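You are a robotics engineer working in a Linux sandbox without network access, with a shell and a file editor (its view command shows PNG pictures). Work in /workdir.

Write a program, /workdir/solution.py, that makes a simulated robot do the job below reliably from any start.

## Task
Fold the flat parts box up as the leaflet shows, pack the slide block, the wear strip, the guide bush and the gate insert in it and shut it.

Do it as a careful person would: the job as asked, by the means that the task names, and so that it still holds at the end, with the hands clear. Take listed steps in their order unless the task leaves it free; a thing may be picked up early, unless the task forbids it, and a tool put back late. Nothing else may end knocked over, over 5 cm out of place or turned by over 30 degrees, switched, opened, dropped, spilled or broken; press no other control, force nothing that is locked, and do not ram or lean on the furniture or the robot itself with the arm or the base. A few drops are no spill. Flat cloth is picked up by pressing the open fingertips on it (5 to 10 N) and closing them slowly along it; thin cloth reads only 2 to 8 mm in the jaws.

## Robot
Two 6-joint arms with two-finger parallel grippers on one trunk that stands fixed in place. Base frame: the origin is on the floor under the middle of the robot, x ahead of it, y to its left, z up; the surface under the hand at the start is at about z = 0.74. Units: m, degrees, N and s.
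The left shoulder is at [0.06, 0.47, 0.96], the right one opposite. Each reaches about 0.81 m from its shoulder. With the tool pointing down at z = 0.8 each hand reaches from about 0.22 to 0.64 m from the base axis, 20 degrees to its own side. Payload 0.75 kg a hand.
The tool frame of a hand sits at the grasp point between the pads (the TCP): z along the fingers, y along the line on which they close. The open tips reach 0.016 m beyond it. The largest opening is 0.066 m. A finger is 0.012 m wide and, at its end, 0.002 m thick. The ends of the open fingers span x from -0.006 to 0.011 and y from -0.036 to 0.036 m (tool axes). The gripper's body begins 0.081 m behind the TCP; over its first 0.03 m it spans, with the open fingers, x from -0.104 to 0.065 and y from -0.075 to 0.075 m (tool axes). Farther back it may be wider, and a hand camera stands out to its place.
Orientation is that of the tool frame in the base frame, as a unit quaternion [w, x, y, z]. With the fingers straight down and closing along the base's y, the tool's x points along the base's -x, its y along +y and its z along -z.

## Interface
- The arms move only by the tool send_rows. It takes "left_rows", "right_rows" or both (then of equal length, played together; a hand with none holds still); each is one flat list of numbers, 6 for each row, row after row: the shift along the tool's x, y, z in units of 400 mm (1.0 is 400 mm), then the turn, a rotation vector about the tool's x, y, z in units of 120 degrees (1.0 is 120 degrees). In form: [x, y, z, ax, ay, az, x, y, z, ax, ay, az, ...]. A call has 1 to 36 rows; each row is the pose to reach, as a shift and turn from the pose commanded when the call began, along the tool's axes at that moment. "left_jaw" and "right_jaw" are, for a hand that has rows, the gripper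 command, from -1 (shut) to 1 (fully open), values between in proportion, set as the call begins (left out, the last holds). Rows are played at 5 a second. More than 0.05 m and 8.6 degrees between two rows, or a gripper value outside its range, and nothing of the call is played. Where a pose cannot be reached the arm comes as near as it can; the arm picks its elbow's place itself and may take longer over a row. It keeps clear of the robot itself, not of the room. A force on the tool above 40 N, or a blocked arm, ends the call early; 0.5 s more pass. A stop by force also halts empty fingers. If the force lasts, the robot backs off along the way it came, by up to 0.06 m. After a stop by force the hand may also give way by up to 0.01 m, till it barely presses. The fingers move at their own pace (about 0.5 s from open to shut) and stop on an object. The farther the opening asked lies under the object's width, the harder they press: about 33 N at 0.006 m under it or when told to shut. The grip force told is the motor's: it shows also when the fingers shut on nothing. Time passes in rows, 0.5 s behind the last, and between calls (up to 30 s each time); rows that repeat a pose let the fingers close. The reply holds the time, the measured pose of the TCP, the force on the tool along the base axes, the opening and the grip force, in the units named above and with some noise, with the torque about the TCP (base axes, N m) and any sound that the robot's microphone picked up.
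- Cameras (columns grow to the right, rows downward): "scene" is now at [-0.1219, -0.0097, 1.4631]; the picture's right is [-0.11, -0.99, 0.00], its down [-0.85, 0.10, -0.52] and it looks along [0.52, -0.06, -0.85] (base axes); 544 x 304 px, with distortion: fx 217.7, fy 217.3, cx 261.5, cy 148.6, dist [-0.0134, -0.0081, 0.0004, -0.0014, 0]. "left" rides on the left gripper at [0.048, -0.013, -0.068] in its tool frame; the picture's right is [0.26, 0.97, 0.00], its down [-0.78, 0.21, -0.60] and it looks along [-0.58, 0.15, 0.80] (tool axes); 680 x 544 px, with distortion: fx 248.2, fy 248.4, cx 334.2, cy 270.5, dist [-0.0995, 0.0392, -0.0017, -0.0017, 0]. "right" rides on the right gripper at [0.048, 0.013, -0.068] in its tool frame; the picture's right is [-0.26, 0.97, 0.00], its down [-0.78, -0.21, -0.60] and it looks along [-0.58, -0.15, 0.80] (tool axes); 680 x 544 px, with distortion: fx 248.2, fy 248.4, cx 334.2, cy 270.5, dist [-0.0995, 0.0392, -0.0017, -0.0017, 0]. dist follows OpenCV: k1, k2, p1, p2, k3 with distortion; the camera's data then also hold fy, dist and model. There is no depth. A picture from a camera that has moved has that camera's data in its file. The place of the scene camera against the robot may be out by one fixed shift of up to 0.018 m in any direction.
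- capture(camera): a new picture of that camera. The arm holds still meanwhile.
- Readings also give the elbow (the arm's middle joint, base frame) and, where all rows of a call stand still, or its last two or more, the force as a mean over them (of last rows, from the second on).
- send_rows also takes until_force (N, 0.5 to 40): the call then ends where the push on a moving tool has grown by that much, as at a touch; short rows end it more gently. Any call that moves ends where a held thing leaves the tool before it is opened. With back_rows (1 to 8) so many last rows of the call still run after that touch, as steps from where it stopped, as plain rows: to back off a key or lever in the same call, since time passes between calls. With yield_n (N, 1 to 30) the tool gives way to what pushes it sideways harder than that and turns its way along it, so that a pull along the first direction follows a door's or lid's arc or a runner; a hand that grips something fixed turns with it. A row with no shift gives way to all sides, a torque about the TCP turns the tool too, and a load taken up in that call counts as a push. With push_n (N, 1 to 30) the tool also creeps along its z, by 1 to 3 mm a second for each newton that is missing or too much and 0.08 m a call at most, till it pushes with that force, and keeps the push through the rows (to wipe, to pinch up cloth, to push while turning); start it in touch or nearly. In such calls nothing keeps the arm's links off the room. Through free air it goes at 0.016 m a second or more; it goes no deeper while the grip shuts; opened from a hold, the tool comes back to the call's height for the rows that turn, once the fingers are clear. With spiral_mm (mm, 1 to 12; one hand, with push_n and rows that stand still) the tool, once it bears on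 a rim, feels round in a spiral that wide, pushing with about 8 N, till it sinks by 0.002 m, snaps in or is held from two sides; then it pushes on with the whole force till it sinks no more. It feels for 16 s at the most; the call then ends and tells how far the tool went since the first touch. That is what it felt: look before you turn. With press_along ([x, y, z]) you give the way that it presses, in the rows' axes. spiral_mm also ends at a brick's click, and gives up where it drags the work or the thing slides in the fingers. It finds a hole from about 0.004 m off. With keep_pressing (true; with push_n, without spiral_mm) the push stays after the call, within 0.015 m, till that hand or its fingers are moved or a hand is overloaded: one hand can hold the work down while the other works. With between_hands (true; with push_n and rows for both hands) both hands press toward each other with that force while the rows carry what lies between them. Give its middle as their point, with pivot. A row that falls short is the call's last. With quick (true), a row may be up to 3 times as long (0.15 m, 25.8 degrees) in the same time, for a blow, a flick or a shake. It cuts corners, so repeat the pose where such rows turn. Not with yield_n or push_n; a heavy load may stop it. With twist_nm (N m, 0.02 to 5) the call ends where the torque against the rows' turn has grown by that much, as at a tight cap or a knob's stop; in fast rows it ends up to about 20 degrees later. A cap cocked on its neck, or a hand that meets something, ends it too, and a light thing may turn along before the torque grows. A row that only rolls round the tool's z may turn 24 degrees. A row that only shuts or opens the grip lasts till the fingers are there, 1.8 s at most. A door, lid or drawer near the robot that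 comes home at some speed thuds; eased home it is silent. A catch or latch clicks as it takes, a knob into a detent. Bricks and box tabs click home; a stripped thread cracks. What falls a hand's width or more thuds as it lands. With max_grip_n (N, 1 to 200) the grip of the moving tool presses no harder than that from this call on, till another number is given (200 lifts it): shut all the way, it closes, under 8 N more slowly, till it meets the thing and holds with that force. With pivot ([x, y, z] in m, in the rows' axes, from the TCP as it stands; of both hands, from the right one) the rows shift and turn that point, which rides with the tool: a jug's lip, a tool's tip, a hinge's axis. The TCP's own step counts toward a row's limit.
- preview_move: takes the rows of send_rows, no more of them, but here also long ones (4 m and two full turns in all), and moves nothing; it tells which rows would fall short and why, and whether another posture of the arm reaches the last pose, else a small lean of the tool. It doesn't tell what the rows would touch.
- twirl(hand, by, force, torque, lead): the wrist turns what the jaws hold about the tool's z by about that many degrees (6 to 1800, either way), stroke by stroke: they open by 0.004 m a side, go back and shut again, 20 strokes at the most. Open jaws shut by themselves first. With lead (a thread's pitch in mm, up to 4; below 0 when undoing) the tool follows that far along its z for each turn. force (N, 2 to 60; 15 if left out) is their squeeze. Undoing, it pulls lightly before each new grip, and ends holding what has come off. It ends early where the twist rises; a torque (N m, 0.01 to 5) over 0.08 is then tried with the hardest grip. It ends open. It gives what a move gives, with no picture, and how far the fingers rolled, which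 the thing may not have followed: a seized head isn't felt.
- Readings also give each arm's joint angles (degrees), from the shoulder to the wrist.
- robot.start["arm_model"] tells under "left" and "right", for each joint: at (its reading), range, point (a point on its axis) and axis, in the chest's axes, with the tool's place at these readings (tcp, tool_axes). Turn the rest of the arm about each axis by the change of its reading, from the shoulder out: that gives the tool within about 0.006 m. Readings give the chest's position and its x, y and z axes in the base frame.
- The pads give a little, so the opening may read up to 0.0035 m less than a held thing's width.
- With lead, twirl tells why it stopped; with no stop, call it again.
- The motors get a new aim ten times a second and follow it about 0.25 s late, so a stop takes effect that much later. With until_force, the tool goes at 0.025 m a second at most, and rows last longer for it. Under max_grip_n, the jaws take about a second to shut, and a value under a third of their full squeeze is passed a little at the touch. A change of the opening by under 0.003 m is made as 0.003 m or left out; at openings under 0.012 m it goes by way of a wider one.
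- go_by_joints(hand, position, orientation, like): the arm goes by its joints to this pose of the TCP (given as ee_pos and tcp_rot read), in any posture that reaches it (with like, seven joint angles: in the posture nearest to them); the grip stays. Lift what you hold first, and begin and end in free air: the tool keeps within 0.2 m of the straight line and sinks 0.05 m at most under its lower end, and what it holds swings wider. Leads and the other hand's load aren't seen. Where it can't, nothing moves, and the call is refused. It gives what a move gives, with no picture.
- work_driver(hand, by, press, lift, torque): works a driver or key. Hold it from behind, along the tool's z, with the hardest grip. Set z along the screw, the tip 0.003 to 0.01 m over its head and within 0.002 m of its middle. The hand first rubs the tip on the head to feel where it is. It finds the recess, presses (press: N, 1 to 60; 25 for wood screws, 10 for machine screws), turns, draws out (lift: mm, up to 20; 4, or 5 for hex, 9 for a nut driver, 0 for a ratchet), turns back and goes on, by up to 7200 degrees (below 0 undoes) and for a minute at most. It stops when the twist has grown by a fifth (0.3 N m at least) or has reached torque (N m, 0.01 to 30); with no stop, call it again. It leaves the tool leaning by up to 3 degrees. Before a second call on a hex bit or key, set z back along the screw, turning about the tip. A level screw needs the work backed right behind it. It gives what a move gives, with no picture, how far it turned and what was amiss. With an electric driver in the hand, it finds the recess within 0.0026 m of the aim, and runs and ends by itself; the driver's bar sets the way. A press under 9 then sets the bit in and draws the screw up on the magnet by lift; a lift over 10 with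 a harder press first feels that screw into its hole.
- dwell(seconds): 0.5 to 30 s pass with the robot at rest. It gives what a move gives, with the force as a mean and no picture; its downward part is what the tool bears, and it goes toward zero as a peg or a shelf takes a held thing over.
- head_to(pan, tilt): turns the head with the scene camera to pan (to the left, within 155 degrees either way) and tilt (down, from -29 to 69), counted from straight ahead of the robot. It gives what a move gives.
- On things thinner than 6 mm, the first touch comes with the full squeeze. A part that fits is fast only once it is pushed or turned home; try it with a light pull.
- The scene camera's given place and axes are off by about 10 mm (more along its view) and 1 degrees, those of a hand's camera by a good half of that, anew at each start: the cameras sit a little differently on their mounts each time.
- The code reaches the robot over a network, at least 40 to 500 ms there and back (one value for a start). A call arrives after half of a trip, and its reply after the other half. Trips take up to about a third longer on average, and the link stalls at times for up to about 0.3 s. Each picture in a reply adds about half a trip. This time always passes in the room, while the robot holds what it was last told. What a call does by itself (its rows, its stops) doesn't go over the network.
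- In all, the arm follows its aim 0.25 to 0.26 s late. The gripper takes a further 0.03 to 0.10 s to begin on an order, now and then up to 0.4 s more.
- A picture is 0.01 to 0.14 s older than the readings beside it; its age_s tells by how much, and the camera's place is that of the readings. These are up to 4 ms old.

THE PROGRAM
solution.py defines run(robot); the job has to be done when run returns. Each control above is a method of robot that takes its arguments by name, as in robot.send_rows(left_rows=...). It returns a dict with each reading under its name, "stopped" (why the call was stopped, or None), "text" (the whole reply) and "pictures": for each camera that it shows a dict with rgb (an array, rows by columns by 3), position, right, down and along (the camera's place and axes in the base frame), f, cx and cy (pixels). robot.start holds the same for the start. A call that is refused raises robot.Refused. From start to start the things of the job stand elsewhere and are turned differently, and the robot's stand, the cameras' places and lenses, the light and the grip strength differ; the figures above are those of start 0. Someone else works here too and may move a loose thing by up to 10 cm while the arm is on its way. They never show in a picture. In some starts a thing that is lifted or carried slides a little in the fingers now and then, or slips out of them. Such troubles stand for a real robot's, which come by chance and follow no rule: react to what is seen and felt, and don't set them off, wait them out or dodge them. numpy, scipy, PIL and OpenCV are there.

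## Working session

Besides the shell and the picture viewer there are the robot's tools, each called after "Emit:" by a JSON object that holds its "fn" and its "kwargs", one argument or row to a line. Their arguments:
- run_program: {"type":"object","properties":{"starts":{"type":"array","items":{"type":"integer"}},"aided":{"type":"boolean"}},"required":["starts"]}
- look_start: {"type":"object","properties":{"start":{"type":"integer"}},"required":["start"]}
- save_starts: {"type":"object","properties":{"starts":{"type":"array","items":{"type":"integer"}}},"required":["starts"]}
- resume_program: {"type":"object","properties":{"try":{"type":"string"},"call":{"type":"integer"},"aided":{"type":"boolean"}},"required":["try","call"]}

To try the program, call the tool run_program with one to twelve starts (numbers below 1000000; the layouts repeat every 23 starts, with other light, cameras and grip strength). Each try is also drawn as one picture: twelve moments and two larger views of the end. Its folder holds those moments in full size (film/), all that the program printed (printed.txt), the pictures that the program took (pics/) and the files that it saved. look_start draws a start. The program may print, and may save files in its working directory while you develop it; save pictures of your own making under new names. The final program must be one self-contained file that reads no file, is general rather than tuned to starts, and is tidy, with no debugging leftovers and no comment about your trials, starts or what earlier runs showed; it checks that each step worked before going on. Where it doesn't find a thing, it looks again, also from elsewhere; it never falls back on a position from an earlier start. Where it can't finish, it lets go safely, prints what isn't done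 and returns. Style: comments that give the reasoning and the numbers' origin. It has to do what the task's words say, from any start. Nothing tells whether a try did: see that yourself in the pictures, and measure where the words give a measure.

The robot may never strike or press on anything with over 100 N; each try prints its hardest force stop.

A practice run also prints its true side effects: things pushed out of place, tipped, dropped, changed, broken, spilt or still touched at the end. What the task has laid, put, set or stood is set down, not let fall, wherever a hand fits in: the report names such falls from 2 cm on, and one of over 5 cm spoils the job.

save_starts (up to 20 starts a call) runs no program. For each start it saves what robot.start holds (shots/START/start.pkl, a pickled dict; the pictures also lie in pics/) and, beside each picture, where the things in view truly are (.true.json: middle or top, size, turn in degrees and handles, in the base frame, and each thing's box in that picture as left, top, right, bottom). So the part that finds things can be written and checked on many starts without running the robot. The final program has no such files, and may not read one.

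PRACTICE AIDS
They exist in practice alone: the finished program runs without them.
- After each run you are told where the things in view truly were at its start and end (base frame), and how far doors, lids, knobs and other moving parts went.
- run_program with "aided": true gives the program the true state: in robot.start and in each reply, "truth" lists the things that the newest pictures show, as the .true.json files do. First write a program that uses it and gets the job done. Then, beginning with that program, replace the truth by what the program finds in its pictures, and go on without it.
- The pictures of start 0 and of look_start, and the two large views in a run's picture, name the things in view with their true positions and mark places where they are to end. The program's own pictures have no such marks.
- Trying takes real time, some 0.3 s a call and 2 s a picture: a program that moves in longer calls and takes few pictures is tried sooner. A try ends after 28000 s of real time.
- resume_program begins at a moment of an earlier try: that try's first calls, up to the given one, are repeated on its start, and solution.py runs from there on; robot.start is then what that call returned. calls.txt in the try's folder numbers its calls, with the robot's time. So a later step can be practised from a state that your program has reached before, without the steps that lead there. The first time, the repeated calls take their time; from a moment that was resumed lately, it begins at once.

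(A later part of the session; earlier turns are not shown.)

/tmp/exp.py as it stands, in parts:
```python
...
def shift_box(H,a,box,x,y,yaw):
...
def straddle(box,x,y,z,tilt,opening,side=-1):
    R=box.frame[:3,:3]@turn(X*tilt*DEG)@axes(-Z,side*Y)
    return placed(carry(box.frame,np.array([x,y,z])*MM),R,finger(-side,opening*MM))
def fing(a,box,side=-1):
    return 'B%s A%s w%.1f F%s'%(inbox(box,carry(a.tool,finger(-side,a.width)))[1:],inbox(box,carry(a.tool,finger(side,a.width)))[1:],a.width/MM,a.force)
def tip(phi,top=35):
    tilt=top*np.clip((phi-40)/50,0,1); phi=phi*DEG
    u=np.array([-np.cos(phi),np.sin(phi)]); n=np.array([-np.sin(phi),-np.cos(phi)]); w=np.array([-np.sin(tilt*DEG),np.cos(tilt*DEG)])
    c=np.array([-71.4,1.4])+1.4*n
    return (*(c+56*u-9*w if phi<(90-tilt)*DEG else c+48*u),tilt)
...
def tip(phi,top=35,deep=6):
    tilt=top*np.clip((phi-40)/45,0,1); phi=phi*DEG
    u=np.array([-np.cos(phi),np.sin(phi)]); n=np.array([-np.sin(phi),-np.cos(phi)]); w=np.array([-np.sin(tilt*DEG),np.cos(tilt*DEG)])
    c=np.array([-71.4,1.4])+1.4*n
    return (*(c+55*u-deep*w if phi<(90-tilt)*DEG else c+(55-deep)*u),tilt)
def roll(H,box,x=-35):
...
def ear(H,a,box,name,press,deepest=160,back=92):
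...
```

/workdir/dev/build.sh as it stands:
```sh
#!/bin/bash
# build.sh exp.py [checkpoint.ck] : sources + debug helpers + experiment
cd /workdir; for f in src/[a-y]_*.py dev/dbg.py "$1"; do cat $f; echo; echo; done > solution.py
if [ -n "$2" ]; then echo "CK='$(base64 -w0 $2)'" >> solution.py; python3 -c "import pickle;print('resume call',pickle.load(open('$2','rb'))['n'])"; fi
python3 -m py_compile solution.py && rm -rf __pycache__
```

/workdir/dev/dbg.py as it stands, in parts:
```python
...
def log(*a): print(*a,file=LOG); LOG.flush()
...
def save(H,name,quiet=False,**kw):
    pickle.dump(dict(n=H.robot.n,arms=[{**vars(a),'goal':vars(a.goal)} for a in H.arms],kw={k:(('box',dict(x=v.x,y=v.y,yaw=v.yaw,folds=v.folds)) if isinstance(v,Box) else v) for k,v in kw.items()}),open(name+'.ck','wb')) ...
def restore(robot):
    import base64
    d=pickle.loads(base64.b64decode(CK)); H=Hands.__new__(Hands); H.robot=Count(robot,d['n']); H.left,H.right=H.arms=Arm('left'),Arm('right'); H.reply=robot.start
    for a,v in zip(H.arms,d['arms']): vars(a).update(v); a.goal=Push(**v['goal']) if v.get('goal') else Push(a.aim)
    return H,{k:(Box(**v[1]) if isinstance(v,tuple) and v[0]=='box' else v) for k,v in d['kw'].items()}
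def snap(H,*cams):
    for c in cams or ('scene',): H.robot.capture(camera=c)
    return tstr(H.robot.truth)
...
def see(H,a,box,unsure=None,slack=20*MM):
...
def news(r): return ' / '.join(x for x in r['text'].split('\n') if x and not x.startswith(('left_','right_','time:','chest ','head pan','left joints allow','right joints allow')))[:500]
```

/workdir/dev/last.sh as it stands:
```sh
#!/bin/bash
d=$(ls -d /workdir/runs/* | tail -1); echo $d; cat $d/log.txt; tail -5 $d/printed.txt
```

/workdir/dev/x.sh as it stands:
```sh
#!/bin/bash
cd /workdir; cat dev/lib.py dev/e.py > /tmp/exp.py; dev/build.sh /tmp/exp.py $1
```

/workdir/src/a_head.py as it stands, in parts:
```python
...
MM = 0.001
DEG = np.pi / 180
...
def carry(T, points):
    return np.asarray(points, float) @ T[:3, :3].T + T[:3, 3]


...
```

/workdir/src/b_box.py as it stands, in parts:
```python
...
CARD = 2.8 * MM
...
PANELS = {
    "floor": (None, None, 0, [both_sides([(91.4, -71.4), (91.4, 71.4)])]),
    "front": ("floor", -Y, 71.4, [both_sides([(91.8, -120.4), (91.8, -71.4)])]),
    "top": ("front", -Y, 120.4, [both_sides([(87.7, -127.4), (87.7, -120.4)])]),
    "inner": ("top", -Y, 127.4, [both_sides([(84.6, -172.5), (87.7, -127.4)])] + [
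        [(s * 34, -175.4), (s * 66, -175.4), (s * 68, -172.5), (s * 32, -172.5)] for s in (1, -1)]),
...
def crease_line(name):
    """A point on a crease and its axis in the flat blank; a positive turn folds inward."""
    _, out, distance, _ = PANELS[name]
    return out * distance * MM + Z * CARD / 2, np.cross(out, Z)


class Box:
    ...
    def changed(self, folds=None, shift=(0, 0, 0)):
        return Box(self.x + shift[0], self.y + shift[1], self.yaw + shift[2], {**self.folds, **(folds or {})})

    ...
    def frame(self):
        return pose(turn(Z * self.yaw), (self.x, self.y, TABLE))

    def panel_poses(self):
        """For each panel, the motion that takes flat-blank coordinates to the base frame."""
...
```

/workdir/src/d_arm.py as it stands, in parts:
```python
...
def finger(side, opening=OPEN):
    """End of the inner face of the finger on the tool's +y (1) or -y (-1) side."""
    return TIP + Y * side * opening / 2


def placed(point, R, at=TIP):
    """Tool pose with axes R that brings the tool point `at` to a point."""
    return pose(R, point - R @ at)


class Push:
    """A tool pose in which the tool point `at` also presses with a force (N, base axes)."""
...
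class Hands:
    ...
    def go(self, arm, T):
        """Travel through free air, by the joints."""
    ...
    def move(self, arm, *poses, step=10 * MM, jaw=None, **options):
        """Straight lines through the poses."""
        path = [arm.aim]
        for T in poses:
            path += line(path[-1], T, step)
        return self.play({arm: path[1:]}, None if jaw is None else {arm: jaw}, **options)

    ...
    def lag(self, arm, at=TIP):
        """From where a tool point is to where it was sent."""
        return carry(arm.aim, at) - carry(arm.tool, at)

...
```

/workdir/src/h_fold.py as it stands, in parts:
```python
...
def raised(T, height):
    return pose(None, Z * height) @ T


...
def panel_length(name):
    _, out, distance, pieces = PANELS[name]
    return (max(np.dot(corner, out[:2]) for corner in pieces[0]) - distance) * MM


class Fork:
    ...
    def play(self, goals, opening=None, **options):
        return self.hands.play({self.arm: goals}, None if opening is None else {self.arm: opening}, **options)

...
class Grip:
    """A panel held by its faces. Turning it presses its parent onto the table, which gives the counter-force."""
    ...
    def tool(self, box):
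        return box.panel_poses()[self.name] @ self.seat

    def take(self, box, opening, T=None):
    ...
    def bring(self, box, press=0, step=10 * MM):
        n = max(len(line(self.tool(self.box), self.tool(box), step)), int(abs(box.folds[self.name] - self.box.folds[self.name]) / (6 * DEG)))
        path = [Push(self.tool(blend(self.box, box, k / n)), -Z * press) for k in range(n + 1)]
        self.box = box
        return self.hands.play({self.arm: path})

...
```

```bash
cd /workdir; cat > dev/e.py <<'E'
def run(robot):
    H,kw=restore(robot); box=kw['box']; a=H.right; l=H.left
    box=ear(H,a,box,'right back ear',3,-115,-58)
    save(H,'propped',box=box)
    roll(H,box)
E
dev/x.sh runs/044_start0/stand.ck
```

```text
resume call 292
```

Emit:
{"fn": "resume_program", "kwargs": {
  "try": "044_start0",
  "call": 292,
  "aided": true
}}

```text
start 0: the program crashed; ended at 498 s after 37 calls; force stops 2, the hardest at 40 N; side effects: rb inner is still touched; rb left back ear is still touched; picture: runs/050_start0/film.png
truly, at the start (base frame, m): flat parts box middle [0.352, -0.146, 0.741], turned -98.0 degrees; slide block middle [0.473, 0.059, 0.761], turned 160.0 degrees; flat parts box inside top [0.354, -0.146, 0.743], turned -98.0 degrees; wear strip middle [0.417, 0.172, 0.76], turned 160.0 degrees; guide bush middle [0.387, 0.091, 0.761], turned 160.0 degrees; gate insert middle [0.503, 0.14, 0.76], turned 160.0 degrees; flat parts box right side middle [0.336, -0.261, 0.741], turned to 0.0 degrees (shut 90.0, open 0.0); flat parts box back wall middle [0.448, -0.159, 0.741], turned to -0.0 degrees (shut 90.0, open 0.0); flat parts box right back ear middle [0.431, -0.274, 0.741], turned to 0.0 degrees (shut 90.0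, open 0.0); flat parts box front wall middle [0.257, -0.132, 0.741], turned to -0.0 degrees (shut 90.0, open 0.0); flat parts box right front ear middle [0.239, -0.247, 0.741], turned to -0.0 degrees (shut 90.0, open 0.0); grey kit board middle [0.449, 0.123, 0.746], turned 160.0 degrees; flat parts box wall top middle [0.23, -0.128, 0.741], turned to -0.0 degrees (shut 90.0, open 0.0); flat parts box left side middle [0.369, -0.031, 0.741], turned to 0.0 degrees (shut 90.0, open 0.0); flat parts box lid middle [0.538, -0.172, 0.741], turned to 0.0 degrees (shut 90.0, open 0.0); flat parts box right lid wing middle [0.526, -0.277, 0.741], turned to 0.0 degrees (shut 90.0, open 0.0)
truly, at the end (base frame, m): flat parts box middle [0.419, -0.155, 0.752], turned -84.0 degrees; slide block middle [0.473, 0.059, 0.761], turned 160.0 degrees; flat parts box inside top [0.42, -0.155, 0.753], turned -84.0 degrees; wear strip middle [0.417, 0.172, 0.76], turned 160.0 degrees; guide bush middle [0.387, 0.091, 0.761], turned 160.0 degrees; gate insert middle [0.503, 0.14, 0.76], turned 160.0 degrees; flat parts box left back ear middle [0.476, -0.086, 0.784], turned to 93.7 degrees (shut 90.0, open 0.0); flat parts box inner wall middle [0.309, -0.169, 0.797], turned to 72.8 degrees (shut 90.0, open 0.0); flat parts box left front ear middle [0.341, -0.102, 0.771], turned to 87.9 degrees (shut 90.0, open 0.0); flat parts box wall top middle [0.303, -0.168, 0.772], turned to 5.8 degrees (shut 90.0, open 0.0); flat parts box front wall middle [0.327, -0.165, 0.757], turned to 36.1 degrees (shut 90.0, open 0.0); flat parts box left side middle [0.407, -0.066, 0.78], turned to 91.4 degrees (shut 90.0, open 0.0); flat parts box back wall middle [0.514, -0.145, 0.761], turned to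 -1.6 degrees (shut 90.0, open 0.0); flat parts box left lid wing middle [0.596, -0.03, 0.771], turned to 0.8 degrees (shut 90.0, open 0.0); flat parts box lid middle [0.605, -0.135, 0.766], turned to -0.5 degrees (shut 90.0, open 0.0); flat parts box right side middle [0.428, -0.254, 0.772], turned to 72.1 degrees (shut 90.0, open 0.0)
truly, parts that move: flat parts box right side turns from 90 (shut) to 0 (open) degrees: 0 at the start, 0 to 90 on the way, 72.1 at the end; flat parts box back wall turns from 90 (shut) to 0 (open) degrees: -0 at the start, -1.6 to 1.3 on the way, -1.6 at the end; flat parts box right back ear turns from 90 (shut) to 0 (open) degrees: 0 at the start, -107.4 to 83.5 on the way, -37.9 at the end; flat parts box front wall turns from 90 (shut) to 0 (open) degrees: -0 at the start, -0 to 45.1 on the way, 36.1 at the end; flat parts box right front ear turns from 90 (shut) to 0 (open) degrees: -0 at the start, -0 to 82.7 on the way, 82.6 at the end; flat parts box wall top turns from 90 (shut) to 0 (open) degrees: -0 at the start, -0 to 5.8 on the way, 5.8 at the end; flat parts box left side turns from 90 (shut) to 0 (open) degrees: 0 at the start, 0 to 91.5 on the way, 91.4 at the end; flat parts box lid turns from 90 (shut) to 0 (open) degrees: 0 at the start, -0.5 to 0.2 on the way, -0.5 at the end
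Traceback (most recent call last):
  File "solution.py", line 1290, in run
    roll(H,box)
    ~~~~^^^^^^^
  File "solution.py", line 1249, in roll
    assert a.width<.04
           ^^^^^^^^^^^
AssertionError
```

```bash
cd /workdir; dev/last.sh | cut -c1-250 | head -70
```

```text
/workdir/runs/050_start0
right back ear ease 35.17178604844679
seen [356.5 -180.2 y-85.3] RS=72 LS=76 FW=25 WT=5 IW=72 RBE=83 LBE=82 RFE=83 LFE=83 fit 0.95 | true [363 -182 742 y-86 t0] RBE=83 RS=72 LBE=82 RFE=83 LS=74 FW=24 LFE=83
  ck 295
   grip width 2.1 [1.8 1.2 5.5] [ 0.4  0.2 -0.7]
[374 -168 746 y-93 t2] RBE=-107 RS=90 RFE=83 FW=19 LBE=82 IW=72 LS=74 [ 8.8  4.1 -4.5] [ 1.4 -0.5  1.7]
seen [365.8 -167.5 y-95.1] RS=72 LS=76 FW=25 WT=5 IW=72 RBE=-40 LBE=82 RFE=83 LFE=83 fit 0.55 | true [371 -169 742 y-95 t0] RBE=-38 RS=79 RFE=83 LBE=82 FW=19 LS=74
  CHEAT [365.2 -167.6 y-95.1] RS=79 LS=74 FW=19 WT=5 IW=72 RBE=-39 LBE=82 RFE=83 LFE=83 fit 0.79
  ck 306
CHECKPOINT propped 306 t=466
left ease -5.240085058121161 [ 51.5  75.8  18.4  21.4  59.7 -42.7]
   grip width 1.8 [-10.6   9.4   4.9] [-2.   1.1 -0.1]
seen [367.9 -164.1 y-93.5] RS=79 LS=83 FW=19 WT=5 IW=72 RBE=-39 LBE=83 RFE=83 LFE=83 fit 0.85 | true [376 -166 742 y-94 t1] LBE=86 LS=82 IW=72 LFE=83 WT=6 FW=19 RFE=83
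  ck 319
B[-129.8   12.7] A[-64.   12.4] w65.8 F[0.4 0.8 3.9]
[376 -165 742 y-94 t1] LBE=86 LFE=83 IW=72 FW=42 LS=83 RFE=83 RS=78 B[-112.9   32.2] A[-46.9  35.1] w66.1 F[ 2.2  8.  -3.1] [ 0.7 -2.6  2.7] 
   STOP left hand out of reach, approached as far as the arm can: row 4 (row 4: joint 2 at its end (1 is at the shoulder); short by 0.004 m and 3.0 degrees) / stops so far: 1, the hardest at 40 N / stopped in row 4 (left hand): the force on the tool 
   STOP left hand out of reach, approached as far as the arm can: row 2 (row 2: joint 2 at its end (1 is at the shoulder); short by 0.018 m and 4.0 degrees) / stops so far: 2, the hardest at 40 N / stopped in row 3 (left hand): the force on the tool 
[418 -152 752 y-85 t6] LBE=92 IW=72 WT=5 LFE=88 FW=45 LS=91 RFE=83 B[-77.9  45. ] A[-21.7  79.7] w66.1 F[-2.5  1.2  1.8] [-16.9 -10.9   1.2] stops so far: 2, the hardest at 40 N
CHECKPOINT upright 327 t=496
[419 -155 752 y-84 t6] LBE=94 IW=73 LFE=88 WT=6 FW=35 LS=91 RFE=83 B[-83.4  39.2] A[-37.7  67.7] w53.9 F[-2.2 -0.6  4.3] [-14.9  -9.7   1.4] stops so far: 2, the hardest at 40 N
    ~~~~^^^^^^^
  File "solution.py", line 1249, in roll
    assert a.width<.04
           ^^^^^^^^^^^
AssertionError
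```

```bash
cd /workdir; cat >> dev/lib.py <<'E'
def press_over(H,a,box,name,along=0,steps=((150,16),(158,22),(165,28),(170,33))):
    point,axis=crease_line(name); out=PANELS[name][1]
    p=point+np.abs(axis)*along+out*(panel_length(name)-13*MM)
    S=[box.changed({name:t*DEG}) for t in (88,136)]
    g=Grip(H,a,name,p,-out,S); H.go(a,raised(g.tool(S[0]),.07)); box=see(H,a,box); S=[box.changed({name:t*DEG}) for t in (88,136)]
    g.take(S[0],44*MM); g.bring(S[1],3); log('136',snap(H,'right'),a.force,H.lag(a)/MM)
    side=-1 if g.seat[2,1]>0 else 1     # the finger on the outer face
    def goal(t,tilt,w,f):
        R=g.tool(box.changed({name:(90+tilt)*DEG}))[:3,:3]; at=finger(side,w)
        return Push(placed(carry(box.changed({name:t*DEG}).panel_poses()[name],p-Z*CARD/2),R,at),-Z*f,at)
    H.play({a:[goal(t,46,2.8*MM,f) for t,f in ((140,6),(144,10),(146,12))]}); log('146',snap(H,'right'),a.force)
    H.play({a:[goal(148,46,13*MM,12)]*2},{a:13*MM}); log('open',snap(H,'right'),a.force,news(H.reply))
    t0=148
    for t,f in steps:
        H.play({a:[goal(u,40,13*MM,f) for u in np.linspace(t0,t,3)[1:]]}); t0=t; log(t,f,snap(H,'right'),a.force,a.width,H.lag(a,finger(side,13*MM))/MM,news(H.reply))
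    H.play({a:[goal(u,min(40,u-90),13*MM,0) for u in np.linspace(155,92,9)]}); H.move(a,raised(a.aim,.07),step=20*MM)
    return see(H,a,box,{name:(60*DEG,100*DEG)})
E
cat > dev/e.py <<'E'
def run(robot):
    H,kw=restore(robot); box=kw['box']; a=H.right; l=H.left
    box=press_over(H,a,box,'right side')
E
dev/x.sh runs/027_start0/095.ck
```

```text
resume call 95
```

Emit:
{"fn": "resume_program", "kwargs": {
  "try": "027_start0",
  "call": 95,
  "aided": true
}}

```text
start 0: the program ran to its end; ended at 175 s after 25 calls; force stops 3, the hardest at 49 N; side effects: none; picture: runs/051_start0/film.png
truly, at the start (base frame, m): flat parts box middle [0.352, -0.146, 0.741], turned -98.0 degrees; slide block middle [0.473, 0.059, 0.761], turned 160.0 degrees; flat parts box inside top [0.354, -0.146, 0.743], turned -98.0 degrees; wear strip middle [0.417, 0.172, 0.76], turned 160.0 degrees; guide bush middle [0.387, 0.091, 0.761], turned 160.0 degrees; gate insert middle [0.503, 0.14, 0.76], turned 160.0 degrees; flat parts box right side middle [0.336, -0.261, 0.741], turned to 0.0 degrees (shut 90.0, open 0.0); flat parts box back wall middle [0.448, -0.159, 0.741], turned to -0.0 degrees (shut 90.0, open 0.0); flat parts box right back ear middle [0.431, -0.274, 0.741], turned to 0.0 degrees (shut 90.0, open 0.0); flat parts box front wall middle [0.257, -0.132, 0.741], turned to -0.0 degrees (shut 90.0, open 0.0); flat parts box right front ear middle [0.239, -0.247, 0.741], turned to -0.0 degrees (shut 90.0, open 0.0); grey kit board middle [0.449, 0.123, 0.746], turned 160.0 degrees; flat parts box wall top middle [0.23, -0.128, 0.741], turned to -0.0 degrees (shut 90.0, open 0.0); flat parts box left side middle [0.369, -0.031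, 0.741], turned to 0.0 degrees (shut 90.0, open 0.0); flat parts box lid middle [0.538, -0.172, 0.741], turned to 0.0 degrees (shut 90.0, open 0.0); flat parts box right lid wing middle [0.526, -0.277, 0.741], turned to 0.0 degrees (shut 90.0, open 0.0)
truly, at the end (base frame, m): flat parts box middle [0.366, -0.264, 0.742], turned -70.0 degrees; slide block middle [0.473, 0.059, 0.761], turned 160.0 degrees; flat parts box inside top [0.368, -0.264, 0.743], turned -70.0 degrees; wear strip middle [0.417, 0.172, 0.76], turned 160.0 degrees; guide bush middle [0.387, 0.091, 0.761], turned 160.0 degrees; gate insert middle [0.503, 0.14, 0.76], turned 160.0 degrees; flat parts box right side middle [0.399, -0.353, 0.766], turned to 82.2 degrees (shut 90.0, open 0.0); flat parts box right back ear middle [0.49, -0.326, 0.765], turned to -13.9 degrees (shut 90.0, open 0.0); flat parts box right front ear middle [0.311, -0.393, 0.765], turned to -13.9 degrees (shut 90.0, open 0.0); flat parts box back wall middle [0.456, -0.231, 0.742], turned to -0.0 degrees (shut 90.0, open 0.0); flat parts box front wall middle [0.276, -0.298, 0.742], turned to 0.2 degrees (shut 90.0, open 0.0); flat parts box wall top middle [0.25, -0.308, 0.742], turned to -0.0 degrees (shut 90.0, open 0.0); flat parts box inner wall middle [0.224, -0.317, 0.742], turned to -0.0 degrees (shut 90.0, open 0.0); flat parts box right lid wing middle [0.581, -0.297, 0.742], turned to 0.1 degrees (shut 90.0, open 0.0); flat parts box lid middle [0.541, -0.199, 0.742], turned to -0.0 degrees (shut 90.0, open 0.0); flat parts box left side middle [0.325, -0.155, 0.742], turned to 0.0 degrees (shut 90.0, open 0.0)
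truly, parts that move: flat parts box right side turns from 90 (shut) to 0 (open) degrees: 0 at the start, 0 to 149.3 on the way, 82.2 at the end; flat parts box back wall turns from 90 (shut) to 0 (open) degrees: -0 at the start, -0 to 0.1 on the way, -0 at the end; flat parts box right back ear turns from 90 (shut) to 0 (open) degrees: 0 at the start, -35.8 to 0 on the way, -13.9 at the end; flat parts box front wall turns from 90 (shut) to 0 (open) degrees: -0 at the start, -0 to 0.3 on the way, 0.2 at the end; flat parts box right front ear turns from 90 (shut) to 0 (open) degrees: -0 at the start, -35.6 to -0 on the way, -13.9 at the end; flat parts box wall top turns from 90 (shut) to 0 (open) degrees: -0 at the start, -0 to -0 on the way, -0 at the end; flat parts box left side turns from 90 (shut) to 0 (open) degrees: 0 at the start, 0 to 0 on the way, 0 at the end; flat parts box lid turns from 90 (shut) to 0 (open) degrees: 0 at the start, -0.1 to 0 on the way, -0 at the end
```

```bash
cd /workdir; dev/last.sh | cut -c1-250 | head -70
```

```text
/workdir/runs/051_start0
seen [359.7 -287.6 y-67.1] RS=73 fit 0.98 | true [366 -288 741 y-67 t0] RS=72
  ck 98
   grip width 2.1 [0.8 1.7 8.7] [ 2.3 -5.8 -0.4]
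136 [367 -284 741 y-68 t0] RS=136 [-3.3 -2.  12. ] [ 1.6 -4.9 -0.6]
146 [367 -284 741 y-68 t0] RS=141 RBE=-8 RFE=-8 [ 1.7 -4.4 27.6]
open [365 -283 741 y-69 t0] RS=145 RBE=-17 RFE=-17 [ 2.9 -4.4 24.8] 
150 16 [365 -283 741 y-69 t0] RS=148 RBE=-26 RFE=-26 [ 6.5 -1.4 22.6] 0.0157 [ 4.5 -1.9  2.2] 
   STOP stops so far: 1, the hardest at 40 N / stopped in row 2 (right hand): the force on the tool passed its limit at 40 N (the readings are from after the stop); the commanded pose is now the measured one
158 22 [365 -282 741 y-69 t0] RS=146 RBE=-24 RFE=-23 [-2.2 -2.4  1.9] 0.0276 [0. 0. 0.] stops so far: 1, the hardest at 40 N / stopped in row 2 (right hand): the force on the tool passed its limit at 40 N (the readings are from after the stop); the c
   STOP stops so far: 2, the hardest at 49 N / stopped in row 2 (right hand): the force on the tool passed its limit at 49 N (the readings are from after the stop); the commanded pose is now the measured one
165 28 [366 -282 741 y-69 t0] RS=146 RBE=-27 RFE=-26 [-2.  -1.3  8.1] 0.0178 [0. 0. 0.] stops so far: 2, the hardest at 49 N / stopped in row 2 (right hand): the force on the tool passed its limit at 49 N (the readings are from after the stop); the c
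   STOP stops so far: 3, the hardest at 49 N / stopped in row 3 (right hand): the force on the tool passed its limit at 45 N (the readings are from after the stop); the commanded pose is now the measured one
170 33 [366 -282 741 y-69 t0] RS=146 RBE=-30 RFE=-30 [-3.3 -1.1  5.8] 0.0217 [0. 0. 0.] stops so far: 3, the hardest at 49 N / stopped in row 3 (right hand): the force on the tool passed its limit at 45 N (the readings are from after the stop); the c
seen [359.7 -263.7 y-69.5] RS=82 fit 0.86 | true [366 -264 742 y-70 t0] RS=82 RBE=-14 RFE=-14
  CHEAT [359.7 -263.7 y-69.4] RS=82 RBE=-14 RFE=-14 fit 0.98
  ck 120
```

```bash
cd /workdir
cat > dev/e.py <<'E'
def run(robot):
    H,kw=restore(robot); box=kw['box']; a=H.right; l=H.left
    box=shift_box(H,a,box,.35,-.175,-86)
    save(H,'stand',box=box)
    roll(H,box)
E
dev/x.sh runs/050_start0/propped.ck
```

```text
resume call 306
```

Emit:
{"fn": "resume_program", "kwargs": {
  "try": "050_start0",
  "call": 306,
  "aided": true
}}

```text
start 0: the program crashed; ended at 511 s after 35 calls; force stops 0; side effects: rb front is still touched; rb roll is still touched; rb left back ear is still touched; picture: runs/052_start0/film.png
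truly, at the start (base frame, m): flat parts box middle [0.352, -0.146, 0.741], turned -98.0 degrees; slide block middle [0.473, 0.059, 0.761], turned 160.0 degrees; flat parts box inside top [0.354, -0.146, 0.743], turned -98.0 degrees; wear strip middle [0.417, 0.172, 0.76], turned 160.0 degrees; guide bush middle [0.387, 0.091, 0.761], turned 160.0 degrees; gate insert middle [0.503, 0.14, 0.76], turned 160.0 degrees; flat parts box right side middle [0.336, -0.261, 0.741], turned to 0.0 degrees (shut 90.0, open 0.0); flat parts box back wall middle [0.448, -0.159, 0.741], turned to -0.0 degrees (shut 90.0, open 0.0); flat parts box right back ear middle [0.431, -0.274, 0.741], turned to 0.0 degrees (shut 90.0, open 0.0); flat parts box front wall middle [0.257, -0.132, 0.741], turned to -0.0 degrees (shut 90.0, open 0.0); flat parts box right front ear middle [0.239, -0.247, 0.741], turned to -0.0 degrees (shut 90.0, open 0.0); grey kit board middle [0.449, 0.123, 0.746], turned 160.0 degrees; flat parts box wall top middle [0.23, -0.128, 0.741], turned to -0.0 degrees (shut 90.0, open 0.0); flat parts box left side middle [0.369, -0.031, 0.741], turned to 0.0 degrees (shut 90.0, open 0.0); flat parts box lid middle [0.538, -0.172, 0.741], turned to 0.0 degrees (shut 90.0, open 0.0); flat parts box right lid wing middle [0.526, -0.277, 0.741], turned to 0.0 degrees (shut 90.0, open 0.0)
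truly, at the end (base frame, m): flat parts box middle [0.361, -0.173, 0.741], turned -86.0 degrees; slide block middle [0.473, 0.059, 0.761], turned 160.0 degrees; flat parts box inside top [0.363, -0.173, 0.743], turned -86.0 degrees; wear strip middle [0.417, 0.172, 0.76], turned 160.0 degrees; guide bush middle [0.387, 0.091, 0.761], turned 160.0 degrees; gate insert middle [0.503, 0.14, 0.76], turned 160.0 degrees; flat parts box left back ear middle [0.427, -0.104, 0.765], turned to 85.3 degrees (shut 90.0, open 0.0); flat parts box wall top middle [0.288, -0.178, 0.794], turned to 5.5 degrees (shut 90.0, open 0.0); flat parts box inner wall middle [0.311, -0.177, 0.804], turned to 72.1 degrees (shut 90.0, open 0.0); flat parts box left front ear middle [0.288, -0.117, 0.765], turned to 89.6 degrees (shut 90.0, open 0.0); flat parts box front wall middle [0.289, -0.178, 0.766], turned to 87.4 degrees (shut 90.0, open 0.0); flat parts box left side middle [0.354, -0.082, 0.766], turned to 92.0 degrees (shut 90.0, open 0.0); flat parts box back wall middle [0.457, -0.165, 0.742], turned to 0.3 degrees (shut 90.0, open 0.0); flat parts box left lid wing middle [0.543, -0.053, 0.742], turned to 0.8 degrees (shut 90.0, open 0.0); flat parts box lid middle [0.548, -0.158, 0.742], turned to -0.2 degrees (shut 90.0, open 0.0); flat parts box right side middle [0.369, -0.268, 0.766], turned to 81.6 degrees (shut 90.0, open 0.0)
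truly, parts that move: flat parts box right side turns from 90 (shut) to 0 (open) degrees: 0 at the start, 0 to 90 on the way, 81.6 at the end; flat parts box back wall turns from 90 (shut) to 0 (open) degrees: -0 at the start, -0.9 to 1.3 on the way, 0.3 at the end; flat parts box right back ear turns from 90 (shut) to 0 (open) degrees: 0 at the start, -107.4 to 83.5 on the way, -33.4 at the end; flat parts box front wall turns from 90 (shut) to 0 (open) degrees: -0 at the start, -0 to 87.4 on the way, 87.4 at the end; flat parts box right front ear turns from 90 (shut) to 0 (open) degrees: -0 at the start, -0 to 89 on the way, 88.9 at the end; flat parts box wall top turns from 90 (shut) to 0 (open) degrees: -0 at the start, -0 to 5.5 on the way, 5.5 at the end; flat parts box left side turns from 90 (shut) to 0 (open) degrees: 0 at the start, 0 to 92 on the way, 92 at the end; flat parts box lid turns from 90 (shut) to 0 (open) degrees: 0 at the start, -0.2 to 0.2 on the way, -0.2 at the end
Traceback (most recent call last):
  File "solution.py", line 1307, in run
    roll(H,box)
    ~~~~^^^^^^^
  File "solution.py", line 1249, in roll
    assert a.width<.04
           ^^^^^^^^^^^
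AssertionError
```

```bash
cd /workdir; dev/last.sh | cut -c1-250 | head -70
```

```text
/workdir/runs/052_start0
shift by right side 28.826815250676773
seen [362.9 -167.8 y-94.7] RS=79 LS=74 FW=19 WT=5 IW=72 RBE=-39 LBE=82 RFE=83 LFE=83 fit 0.94 | true [371 -169 742 y-95 t0] RS=79 RFE=83 RBE=-38 IW=72 FW=19 LBE=82 LFE=83 LS=74
  ck 309
   grip width 1.8 [-3.1 -2.1  2.8] [1.4 0.6 1.7]
seen [351.5 -175.0 y-86.9] RS=79 LS=75 FW=19 WT=5 IW=72 RBE=-39 LBE=82 RFE=83 LFE=83 fit 0.94 | true [360 -176 742 y-87 t0] RS=78 RFE=83 RBE=-33 IW=72 FW=19 LBE=82 LFE=83 LS=74
  ck 318
CHECKPOINT stand 318 t=480
left ease 7.516922849748064 [ 54.4  63.   44.3  18.8  43.6 -35.2]
   grip width 1.8 [-5.4  7.   5.3] [-0.6 -1.9  0. ]
seen [352.8 -173.3 y-85.8] RS=79 LS=81 FW=19 WT=5 IW=72 RBE=-39 LBE=84 RFE=83 LFE=83 fit 0.92 | true [360 -175 742 y-86 t1] LBE=85 LS=80 IW=72 LFE=83 WT=6 FW=19 RFE=83
  ck 331
B[-129.9   12.1] A[-63.8  12.2] w66.1 F[0.1 2.2 4.8]
[361 -174 742 y-86 t1] LBE=85 LFE=83 IW=72 FW=42 LS=80 RFE=83 RS=78 B[-112.8   32. ] A[-46.8  34.5] w66.1 F[ 2.3  7.1 -4.8] [ 1.4 -3.7  1.4] 
[361 -173 742 y-86 t1] LBE=85 IW=72 WT=6 LFE=90 FW=87 LS=92 RFE=89 B[-73.9  51.4] A[-18.   86.6] w66.1 F[-1.2  1.6 -0.5] [ 0.5 -6.3  1.9] 
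CHECKPOINT upright 339 t=508
[361 -173 741 y-86 t0] LBE=85 IW=72 WT=6 LFE=90 FW=87 LS=92 RFE=89 B[-74.7  50. ] A[-39.7  72.5] w41.6 F[-2.4  0.2  4.7] [ 0.7 -6.4  2. ] 
    ~~~~^^^^^^^
  File "solution.py", line 1249, in roll
    assert a.width<.04
           ^^^^^^^^^^^
AssertionError
```

```bash
cd /workdir; cat > dev/e.py <<'E'
def run(robot):
    H,kw=restore(robot); box=kw['box']; a=H.right; l=H.left; x=-35
    Yb=box.frame[:3,1]
    def st(*a_,jaw=None,f=0,d=0,**o):
        ok=H.play({a:[Push(straddle(box,x,*w),Yb*f-Z*d) for w in a_]},None if jaw is None else {a:jaw*MM},**o); log(snap(H,'right'),fing(a,box),H.lag(l)/MM,news(H.reply)[-90:]); assert ok
    y,z,t=tip(86,32)
    st(*[(y,z,t,w) for w in (52,46,40,34,34)],jaw=34,f=2,max_grip_n=8)
    y,z,_=tip(83)
    for z0,z1,t0,t1,j in ((z,z,32,22,34),(z,z-2,22,11,34),(z-2,z-4,11,0,34),(z-4,38,0,0,24),(38,30,0,0,24),(30,23,0,0,15),(23,17,0,0,15)):
        w=a.width/MM
        st(*[(y if j>24 else y+2 if j>15 else -74,z0+(z1-z0)*k/4,t0+(t1-t0)*k/4,w) for k in range(1,5)],jaw=j,f=1,max_grip_n=8)
    save(H,'hook',box=box)
    st(*[(-72.8,15,0,10)]*5,jaw=0,max_grip_n=15)
    st(*[(-72.8,15,0,10)]*5,jaw=0,max_grip_n=200)
    save(H,'squeezed',box=box)
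E
dev/x.sh runs/052_start0/upright.ck
```

```text
resume call 339
```

Emit:
{"fn": "resume_program", "kwargs": {
  "try": "052_start0",
  "call": 339,
  "aided": true
}}

```text
start 0: the program ran to its end; ended at 531 s after 20 calls; force stops 0; side effects: rb front is still touched; rb inner is still touched; rb left back ear is still touched; picture: runs/053_start0/film.png
truly, at the start (base frame, m): flat parts box middle [0.352, -0.146, 0.741], turned -98.0 degrees; slide block middle [0.473, 0.059, 0.761], turned 160.0 degrees; flat parts box inside top [0.354, -0.146, 0.743], turned -98.0 degrees; wear strip middle [0.417, 0.172, 0.76], turned 160.0 degrees; guide bush middle [0.387, 0.091, 0.761], turned 160.0 degrees; gate insert middle [0.503, 0.14, 0.76], turned 160.0 degrees; flat parts box right side middle [0.336, -0.261, 0.741], turned to 0.0 degrees (shut 90.0, open 0.0); flat parts box back wall middle [0.448, -0.159, 0.741], turned to -0.0 degrees (shut 90.0, open 0.0); flat parts box right back ear middle [0.431, -0.274, 0.741], turned to 0.0 degrees (shut 90.0, open 0.0); flat parts box front wall middle [0.257, -0.132, 0.741], turned to -0.0 degrees (shut 90.0, open 0.0); flat parts box right front ear middle [0.239, -0.247, 0.741], turned to -0.0 degrees (shut 90.0, open 0.0); grey kit board middle [0.449, 0.123, 0.746], turned 160.0 degrees; flat parts box wall top middle [0.23, -0.128, 0.741], turned to -0.0 degrees (shut 90.0, open 0.0); flat parts box left side middle [0.369, -0.031, 0.741], turned to 0.0 degrees (shut 90.0, open 0.0); flat parts box lid middle [0.538, -0.172, 0.741], turned to 0.0 degrees (shut 90.0, open 0.0); flat parts box right lid wing middle [0.526, -0.277, 0.741], turned to 0.0 degrees (shut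 90.0, open 0.0)
truly, at the end (base frame, m): flat parts box middle [0.362, -0.172, 0.741], turned -86.0 degrees; slide block middle [0.473, 0.059, 0.761], turned 160.0 degrees; flat parts box inside top [0.363, -0.172, 0.743], turned -86.0 degrees; wear strip middle [0.417, 0.172, 0.76], turned 160.0 degrees; guide bush middle [0.387, 0.091, 0.761], turned 160.0 degrees; gate insert middle [0.503, 0.14, 0.76], turned 160.0 degrees; flat parts box left back ear middle [0.427, -0.104, 0.765], turned to 85.0 degrees (shut 90.0, open 0.0); flat parts box left front ear middle [0.289, -0.116, 0.765], turned to 89.9 degrees (shut 90.0, open 0.0); flat parts box inner wall middle [0.297, -0.177, 0.77], turned to 122.4 degrees (shut 90.0, open 0.0); flat parts box front wall middle [0.29, -0.178, 0.766], turned to 90.6 degrees (shut 90.0, open 0.0); flat parts box wall top middle [0.294, -0.177, 0.792], turned to 56.8 degrees (shut 90.0, open 0.0); flat parts box left side middle [0.355, -0.082, 0.766], turned to 92.0 degrees (shut 90.0, open 0.0); flat parts box back wall middle [0.458, -0.165, 0.741], turned to 0.2 degrees (shut 90.0, open 0.0); flat parts box left lid wing middle [0.543, -0.053, 0.742], turned to 0.8 degrees (shut 90.0, open 0.0); flat parts box lid middle [0.548, -0.158, 0.742], turned to -0.2 degrees (shut 90.0, open 0.0); flat parts box right side middle [0.369, -0.265, 0.766], turned to 87.6 degrees (shut 90.0, open 0.0)
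truly, parts that move: flat parts box right side turns from 90 (shut) to 0 (open) degrees: 0 at the start, 0 to 87.6 on the way, 87.6 at the end; flat parts box back wall turns from 90 (shut) to 0 (open) degrees: -0 at the start, -0.3 to 0.7 on the way, 0.2 at the end; flat parts box right back ear turns from 90 (shut) to 0 (open) degrees: 0 at the start, -37.9 to 0 on the way, -33.4 at the end; flat parts box front wall turns from 90 (shut) to 0 (open) degrees: -0 at the start, -0 to 90.6 on the way, 90.6 at the end; flat parts box right front ear turns from 90 (shut) to 0 (open) degrees: -0 at the start, -0 to 90.7 on the way, 90 at the end; flat parts box wall top turns from 90 (shut) to 0 (open) degrees: -0 at the start, -0 to 56.8 on the way, 56.8 at the end; flat parts box left side turns from 90 (shut) to 0 (open) degrees: 0 at the start, 0 to 92 on the way, 92 at the end; flat parts box lid turns from 90 (shut) to 0 (open) degrees: 0 at the start, -0.2 to 0.2 on the way, -0.2 at the end
```

```bash
cd /workdir; dev/last.sh | cut -c1-250 | head -70
```

```text
/workdir/runs/053_start0
[361 -173 742 y-86 t0] LBE=85 IW=72 WT=6 LFE=90 FW=88 LS=92 RFE=89 B[-73.7  49.9] A[-38.2  72.9] w42.3 F[-2.5 -1.6  7. ] [ 0.9 -6.4  2.1] 
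[361 -173 741 y-86 t0] LBE=85 IW=75 WT=6 LFE=90 FW=88 LS=92 RFE=89 B[-73.7  51.8] A[-42.3  64.7] w33.9 F[-3.2 -2.6 -4. ] [ 1.  -6.6  2.1] 
[361 -173 741 y-86 t0] LBE=85 IW=90 WT=7 LFE=90 FW=86 LS=92 RFE=89 B[-74.7  49.8] A[-41.8  56.6] w33.6 F[-4.9 -7.2  4.4] [ 0.9 -6.5  2. ] 
[361 -173 741 y-86 t0] LBE=85 IW=98 WT=8 LFE=90 FW=88 LS=92 RFE=89 B[-72.7  49.7] A[-39.1  50.3] w33.6 F[-4.7 -8.   7.8] [ 0.9 -6.5  2.1] 
[361 -172 741 y-86 t0] LBE=85 WT=10 IW=109 LFE=90 FW=90 LS=92 RFE=91 B[-71.1  44.1] A[-44.2  44.4] w26.9 F[-3.7 -3.2 18.4] [ 0.7 -6.7  2.1] 
[361 -172 741 y-86 t0] LBE=85 LFE=90 WT=18 IW=115 FW=90 LS=92 RFE=91 B[-71.1  37.9] A[-45.9  38.4] w25.2 F[-2.9 -1.6 20.6] [ 0.6 -6.9  2.3] 
[362 -172 741 y-86 t0] LBE=85 LFE=90 WT=23 IW=119 FW=90 LS=92 RFE=91 B[-71.   31.6] A[-46.2  31.9] w24.8 F[-8.2 -6.  19.5] [ 0.5 -6.9  2.3] 
[362 -172 741 y-86 t0] LBE=85 LFE=90 IW=126 FW=90 WT=28 LS=92 RFE=90 B[-71.2  21.4] A[-48.5  21.7] w22.7 F[-4.2 -2.7 12.2] [ 0.5 -6.9  2.2] 
CHECKPOINT hook 355 t=526
[362 -172 741 y-86 t0] LBE=85 LFE=90 IW=125 FW=90 WT=41 LS=92 RFE=90 B[-71.1  19.5] A[-55.4  19.7] w15.7 F[5.8 6.5 2.2] [ 0.6 -7.   2.2] 
[362 -172 741 y-86 t0] LBE=85 LFE=90 IW=123 FW=91 WT=56 LS=92 RFE=90 B[-70.8  18.3] A[-62.8  18.4] w8.0 F[2.5 3.8 0.7] [ 0.6 -6.9  2.2] 
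CHECKPOINT squeezed 359 t=530
```

```bash
cd /workdir
cat > dev/e.py <<'E'
def run(robot):
    H,kw=restore(robot); box=kw['box']; a=H.right; l=H.left; x=-35
    Yb=box.frame[:3,1]
    def st(what,*a_,jaw=None,f=0,d=0,**o):
        ok=H.play({a:[Push(straddle(box,x,*w),Yb*f-Z*d) for w in a_]},None if jaw is None else {a:jaw*MM},**o); n=news(H.reply)[-90:]; log(what,snap(H,'right'),fing(a,box),n)
    st('push',*[(-72.8,15,0,8)]*4,d=20)
    for top in (12,22):
        st('tilt',*[(-72.8,17,t,8+t*.55) for t in np.linspace(0,top,5)],jaw=8+top*.6,d=3,max_grip_n=15)
        st('squeeze',*[(-72.8,17,top,8+top*.55)]*4,jaw=0,d=10,max_grip_n=200)
        st('untilt',*[(-72.8,17,t,8+max(t,0)*.55) for t in np.linspace(top,0,6)],d=10)
        st('beyond',*[(-72.8,17,t,8) for t in (-3,-6,-6)],d=10)
        st('back',*[(-72.8,17,t,8) for t in (-3,0,0)],d=10)
E
dev/x.sh runs/053_start0/squeezed.ck
```

```text
resume call 359
```

Emit:
{"fn": "resume_program", "kwargs": {
  "try": "053_start0",
  "call": 359,
  "aided": true
}}

```text
start 0: the program ran to its end; ended at 553 s after 22 calls; force stops 0; side effects: rb front is still touched; rb inner is still touched; rb left back ear is still touched; picture: runs/054_start0/film.png
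truly, at the start (base frame, m): flat parts box middle [0.352, -0.146, 0.741], turned -98.0 degrees; slide block middle [0.473, 0.059, 0.761], turned 160.0 degrees; flat parts box inside top [0.354, -0.146, 0.743], turned -98.0 degrees; wear strip middle [0.417, 0.172, 0.76], turned 160.0 degrees; guide bush middle [0.387, 0.091, 0.761], turned 160.0 degrees; gate insert middle [0.503, 0.14, 0.76], turned 160.0 degrees; flat parts box right side middle [0.336, -0.261, 0.741], turned to 0.0 degrees (shut 90.0, open 0.0); flat parts box back wall middle [0.448, -0.159, 0.741], turned to -0.0 degrees (shut 90.0, open 0.0); flat parts box right back ear middle [0.431, -0.274, 0.741], turned to 0.0 degrees (shut 90.0, open 0.0); flat parts box front wall middle [0.257, -0.132, 0.741], turned to -0.0 degrees (shut 90.0, open 0.0); flat parts box right front ear middle [0.239, -0.247, 0.741], turned to -0.0 degrees (shut 90.0, open 0.0); grey kit board middle [0.449, 0.123, 0.746], turned 160.0 degrees; flat parts box wall top middle [0.23, -0.128, 0.741], turned to -0.0 degrees (shut 90.0, open 0.0); flat parts box left side middle [0.369, -0.031, 0.741], turned to 0.0 degrees (shut 90.0, open 0.0); flat parts box lid middle [0.538, -0.172, 0.741], turned to 0.0 degrees (shut 90.0, open 0.0); flat parts box right lid wing middle [0.526, -0.277, 0.741], turned to 0.0 degrees (shut 90.0, open 0.0)
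truly, at the end (base frame, m): flat parts box middle [0.357, -0.17, 0.741], turned -87.0 degrees; slide block middle [0.473, 0.059, 0.761], turned 160.0 degrees; flat parts box inside top [0.359, -0.17, 0.743], turned -87.0 degrees; wear strip middle [0.417, 0.172, 0.76], turned 160.0 degrees; guide bush middle [0.387, 0.091, 0.761], turned 160.0 degrees; gate insert middle [0.503, 0.14, 0.76], turned 160.0 degrees; flat parts box left back ear middle [0.426, -0.104, 0.765], turned to 82.9 degrees (shut 90.0, open 0.0); flat parts box left front ear middle [0.287, -0.112, 0.765], turned to 89.9 degrees (shut 90.0, open 0.0); flat parts box inner wall middle [0.292, -0.173, 0.77], turned to 120.5 degrees (shut 90.0, open 0.0); flat parts box front wall middle [0.286, -0.174, 0.766], turned to 90.5 degrees (shut 90.0, open 0.0); flat parts box wall top middle [0.29, -0.173, 0.792], turned to 58.9 degrees (shut 90.0, open 0.0); flat parts box left side middle [0.353, -0.08, 0.766], turned to 91.9 degrees (shut 90.0, open 0.0); flat parts box back wall middle [0.454, -0.166, 0.742], turned to 0.3 degrees (shut 90.0, open 0.0); flat parts box right front ear middle [0.292, -0.237, 0.767], turned to 90.0 degrees (shut 90.0, open 0.0); flat parts box left lid wing middle [0.543, -0.057, 0.742], turned to 0.8 degrees (shut 90.0, open 0.0); flat parts box lid middle [0.545, -0.162, 0.742], turned to -0.2 degrees (shut 90.0, open 0.0)
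truly, parts that move: flat parts box right side turns from 90 (shut) to 0 (open) degrees: 0 at the start, 0 to 0 on the way, 0 at the end; flat parts box back wall turns from 90 (shut) to 0 (open) degrees: -0 at the start, -0 to 0.9 on the way, 0.3 at the end; flat parts box right back ear turns from 90 (shut) to 0 (open) degrees: 0 at the start, 0 to 0 on the way, 0 at the end; flat parts box front wall turns from 90 (shut) to 0 (open) degrees: -0 at the start, -0 to 90.6 on the way, 90.5 at the end; flat parts box right front ear turns from 90 (shut) to 0 (open) degrees: -0 at the start, -0 to 90.7 on the way, 90 at the end; flat parts box wall top turns from 90 (shut) to 0 (open) degrees: -0 at the start, -0 to 59.9 on the way, 58.9 at the end; flat parts box left side turns from 90 (shut) to 0 (open) degrees: 0 at the start, 0 to 92 on the way, 91.9 at the end; flat parts box lid turns from 90 (shut) to 0 (open) degrees: 0 at the start, -0.2 to 0 on the way, -0.2 at the end
```

```bash
cd /workdir; dev/last.sh | cut -c1-250 | head -70
```

```text
/workdir/runs/054_start0
push [362 -172 741 y-86 t0] LBE=85 LFE=90 IW=121 FW=91 WT=58 LS=92 RFE=90 B[-70.9  17.9] A[-62.9  18. ] w8.0 F[ 3.4  4.2 14.9] 
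tilt [362 -172 741 y-86 t0] LBE=85 LFE=90 FW=90 IW=120 WT=49 LS=92 RFE=90 B[-71.6  14.8] A[-56.2  18. ] w15.7 F[ 6.8  7.8 -0.6] 
squeeze [361 -172 741 y-86 t0] LBE=85 LFE=90 IW=123 FW=90 WT=52 LS=92 RFE=90 B[-71.6  14.9] A[-60.3  17.2] w11.5 F[ 7.   5.9 -0.2] 
untilt [361 -173 741 y-86 t0] LBE=85 LFE=90 IW=120 FW=90 WT=59 LS=92 RFE=90 B[-71.7  15. ] A[-63.7  15. ] w8.0 F[-2.1 -6.3  6.5] 
beyond [361 -173 741 y-86 t0] LBE=85 LFE=90 IW=120 FW=90 WT=60 LS=92 RFE=90 B[-72.5  15. ] A[-63.8  14.2] w8.8 F[-4.3 -6.7  8.4] 
back [361 -173 741 y-86 t0] LBE=85 LFE=90 IW=120 FW=90 WT=60 LS=92 RFE=90 B[-71.9  14.1] A[-63.9  14.1] w8.0 F[6.8 8.4 0.1] 
tilt [361 -173 741 y-86 t0] LBE=85 LFE=90 FW=89 IW=112 WT=48 LS=92 RFE=90 B[-72.9  14.5] A[-52.7  22.4] w21.7 F[5.4 7.9 0. ] 
   STOP right hand out of reach, approached as far as the arm can: row 1 (row 1: the arm would meet the robot's body; short by 0.009 m and 2.0 degrees)
squeeze [360 -172 741 y-86 t0] LBE=84 LFE=90 FW=90 IW=120 WT=48 LS=92 RFE=90 B[-72.6  15. ] A[-56.6  21.2] w17.1 F[ 4.9  4.  -3.7]  can: row 1 (row 1: the arm would meet the robot's body; short by 0.009 m and 2.0 degrees)
untilt [358 -171 742 y-87 t0] LBE=84 LFE=90 IW=121 FW=91 WT=58 LS=92 RFE=90 B[-73.5  19.4] A[-65.5  19.4] w8.0 F[-4.1 -8.3  0.3] 
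beyond [357 -170 742 y-87 t1] LBE=83 LFE=90 IW=120 FW=90 WT=60 LS=92 RFE=90 B[-74.1  20.2] A[-65.7  19.4] w8.4 F[ -6.6 -10.1   3.7] 
back [357 -170 741 y-87 t0] LBE=83 LFE=90 IW=120 FW=90 WT=59 LS=92 RFE=90 B[-73.9  18.6] A[-65.9  18.5] w8.0 F[ 7.   7.2 -5.9] 
```

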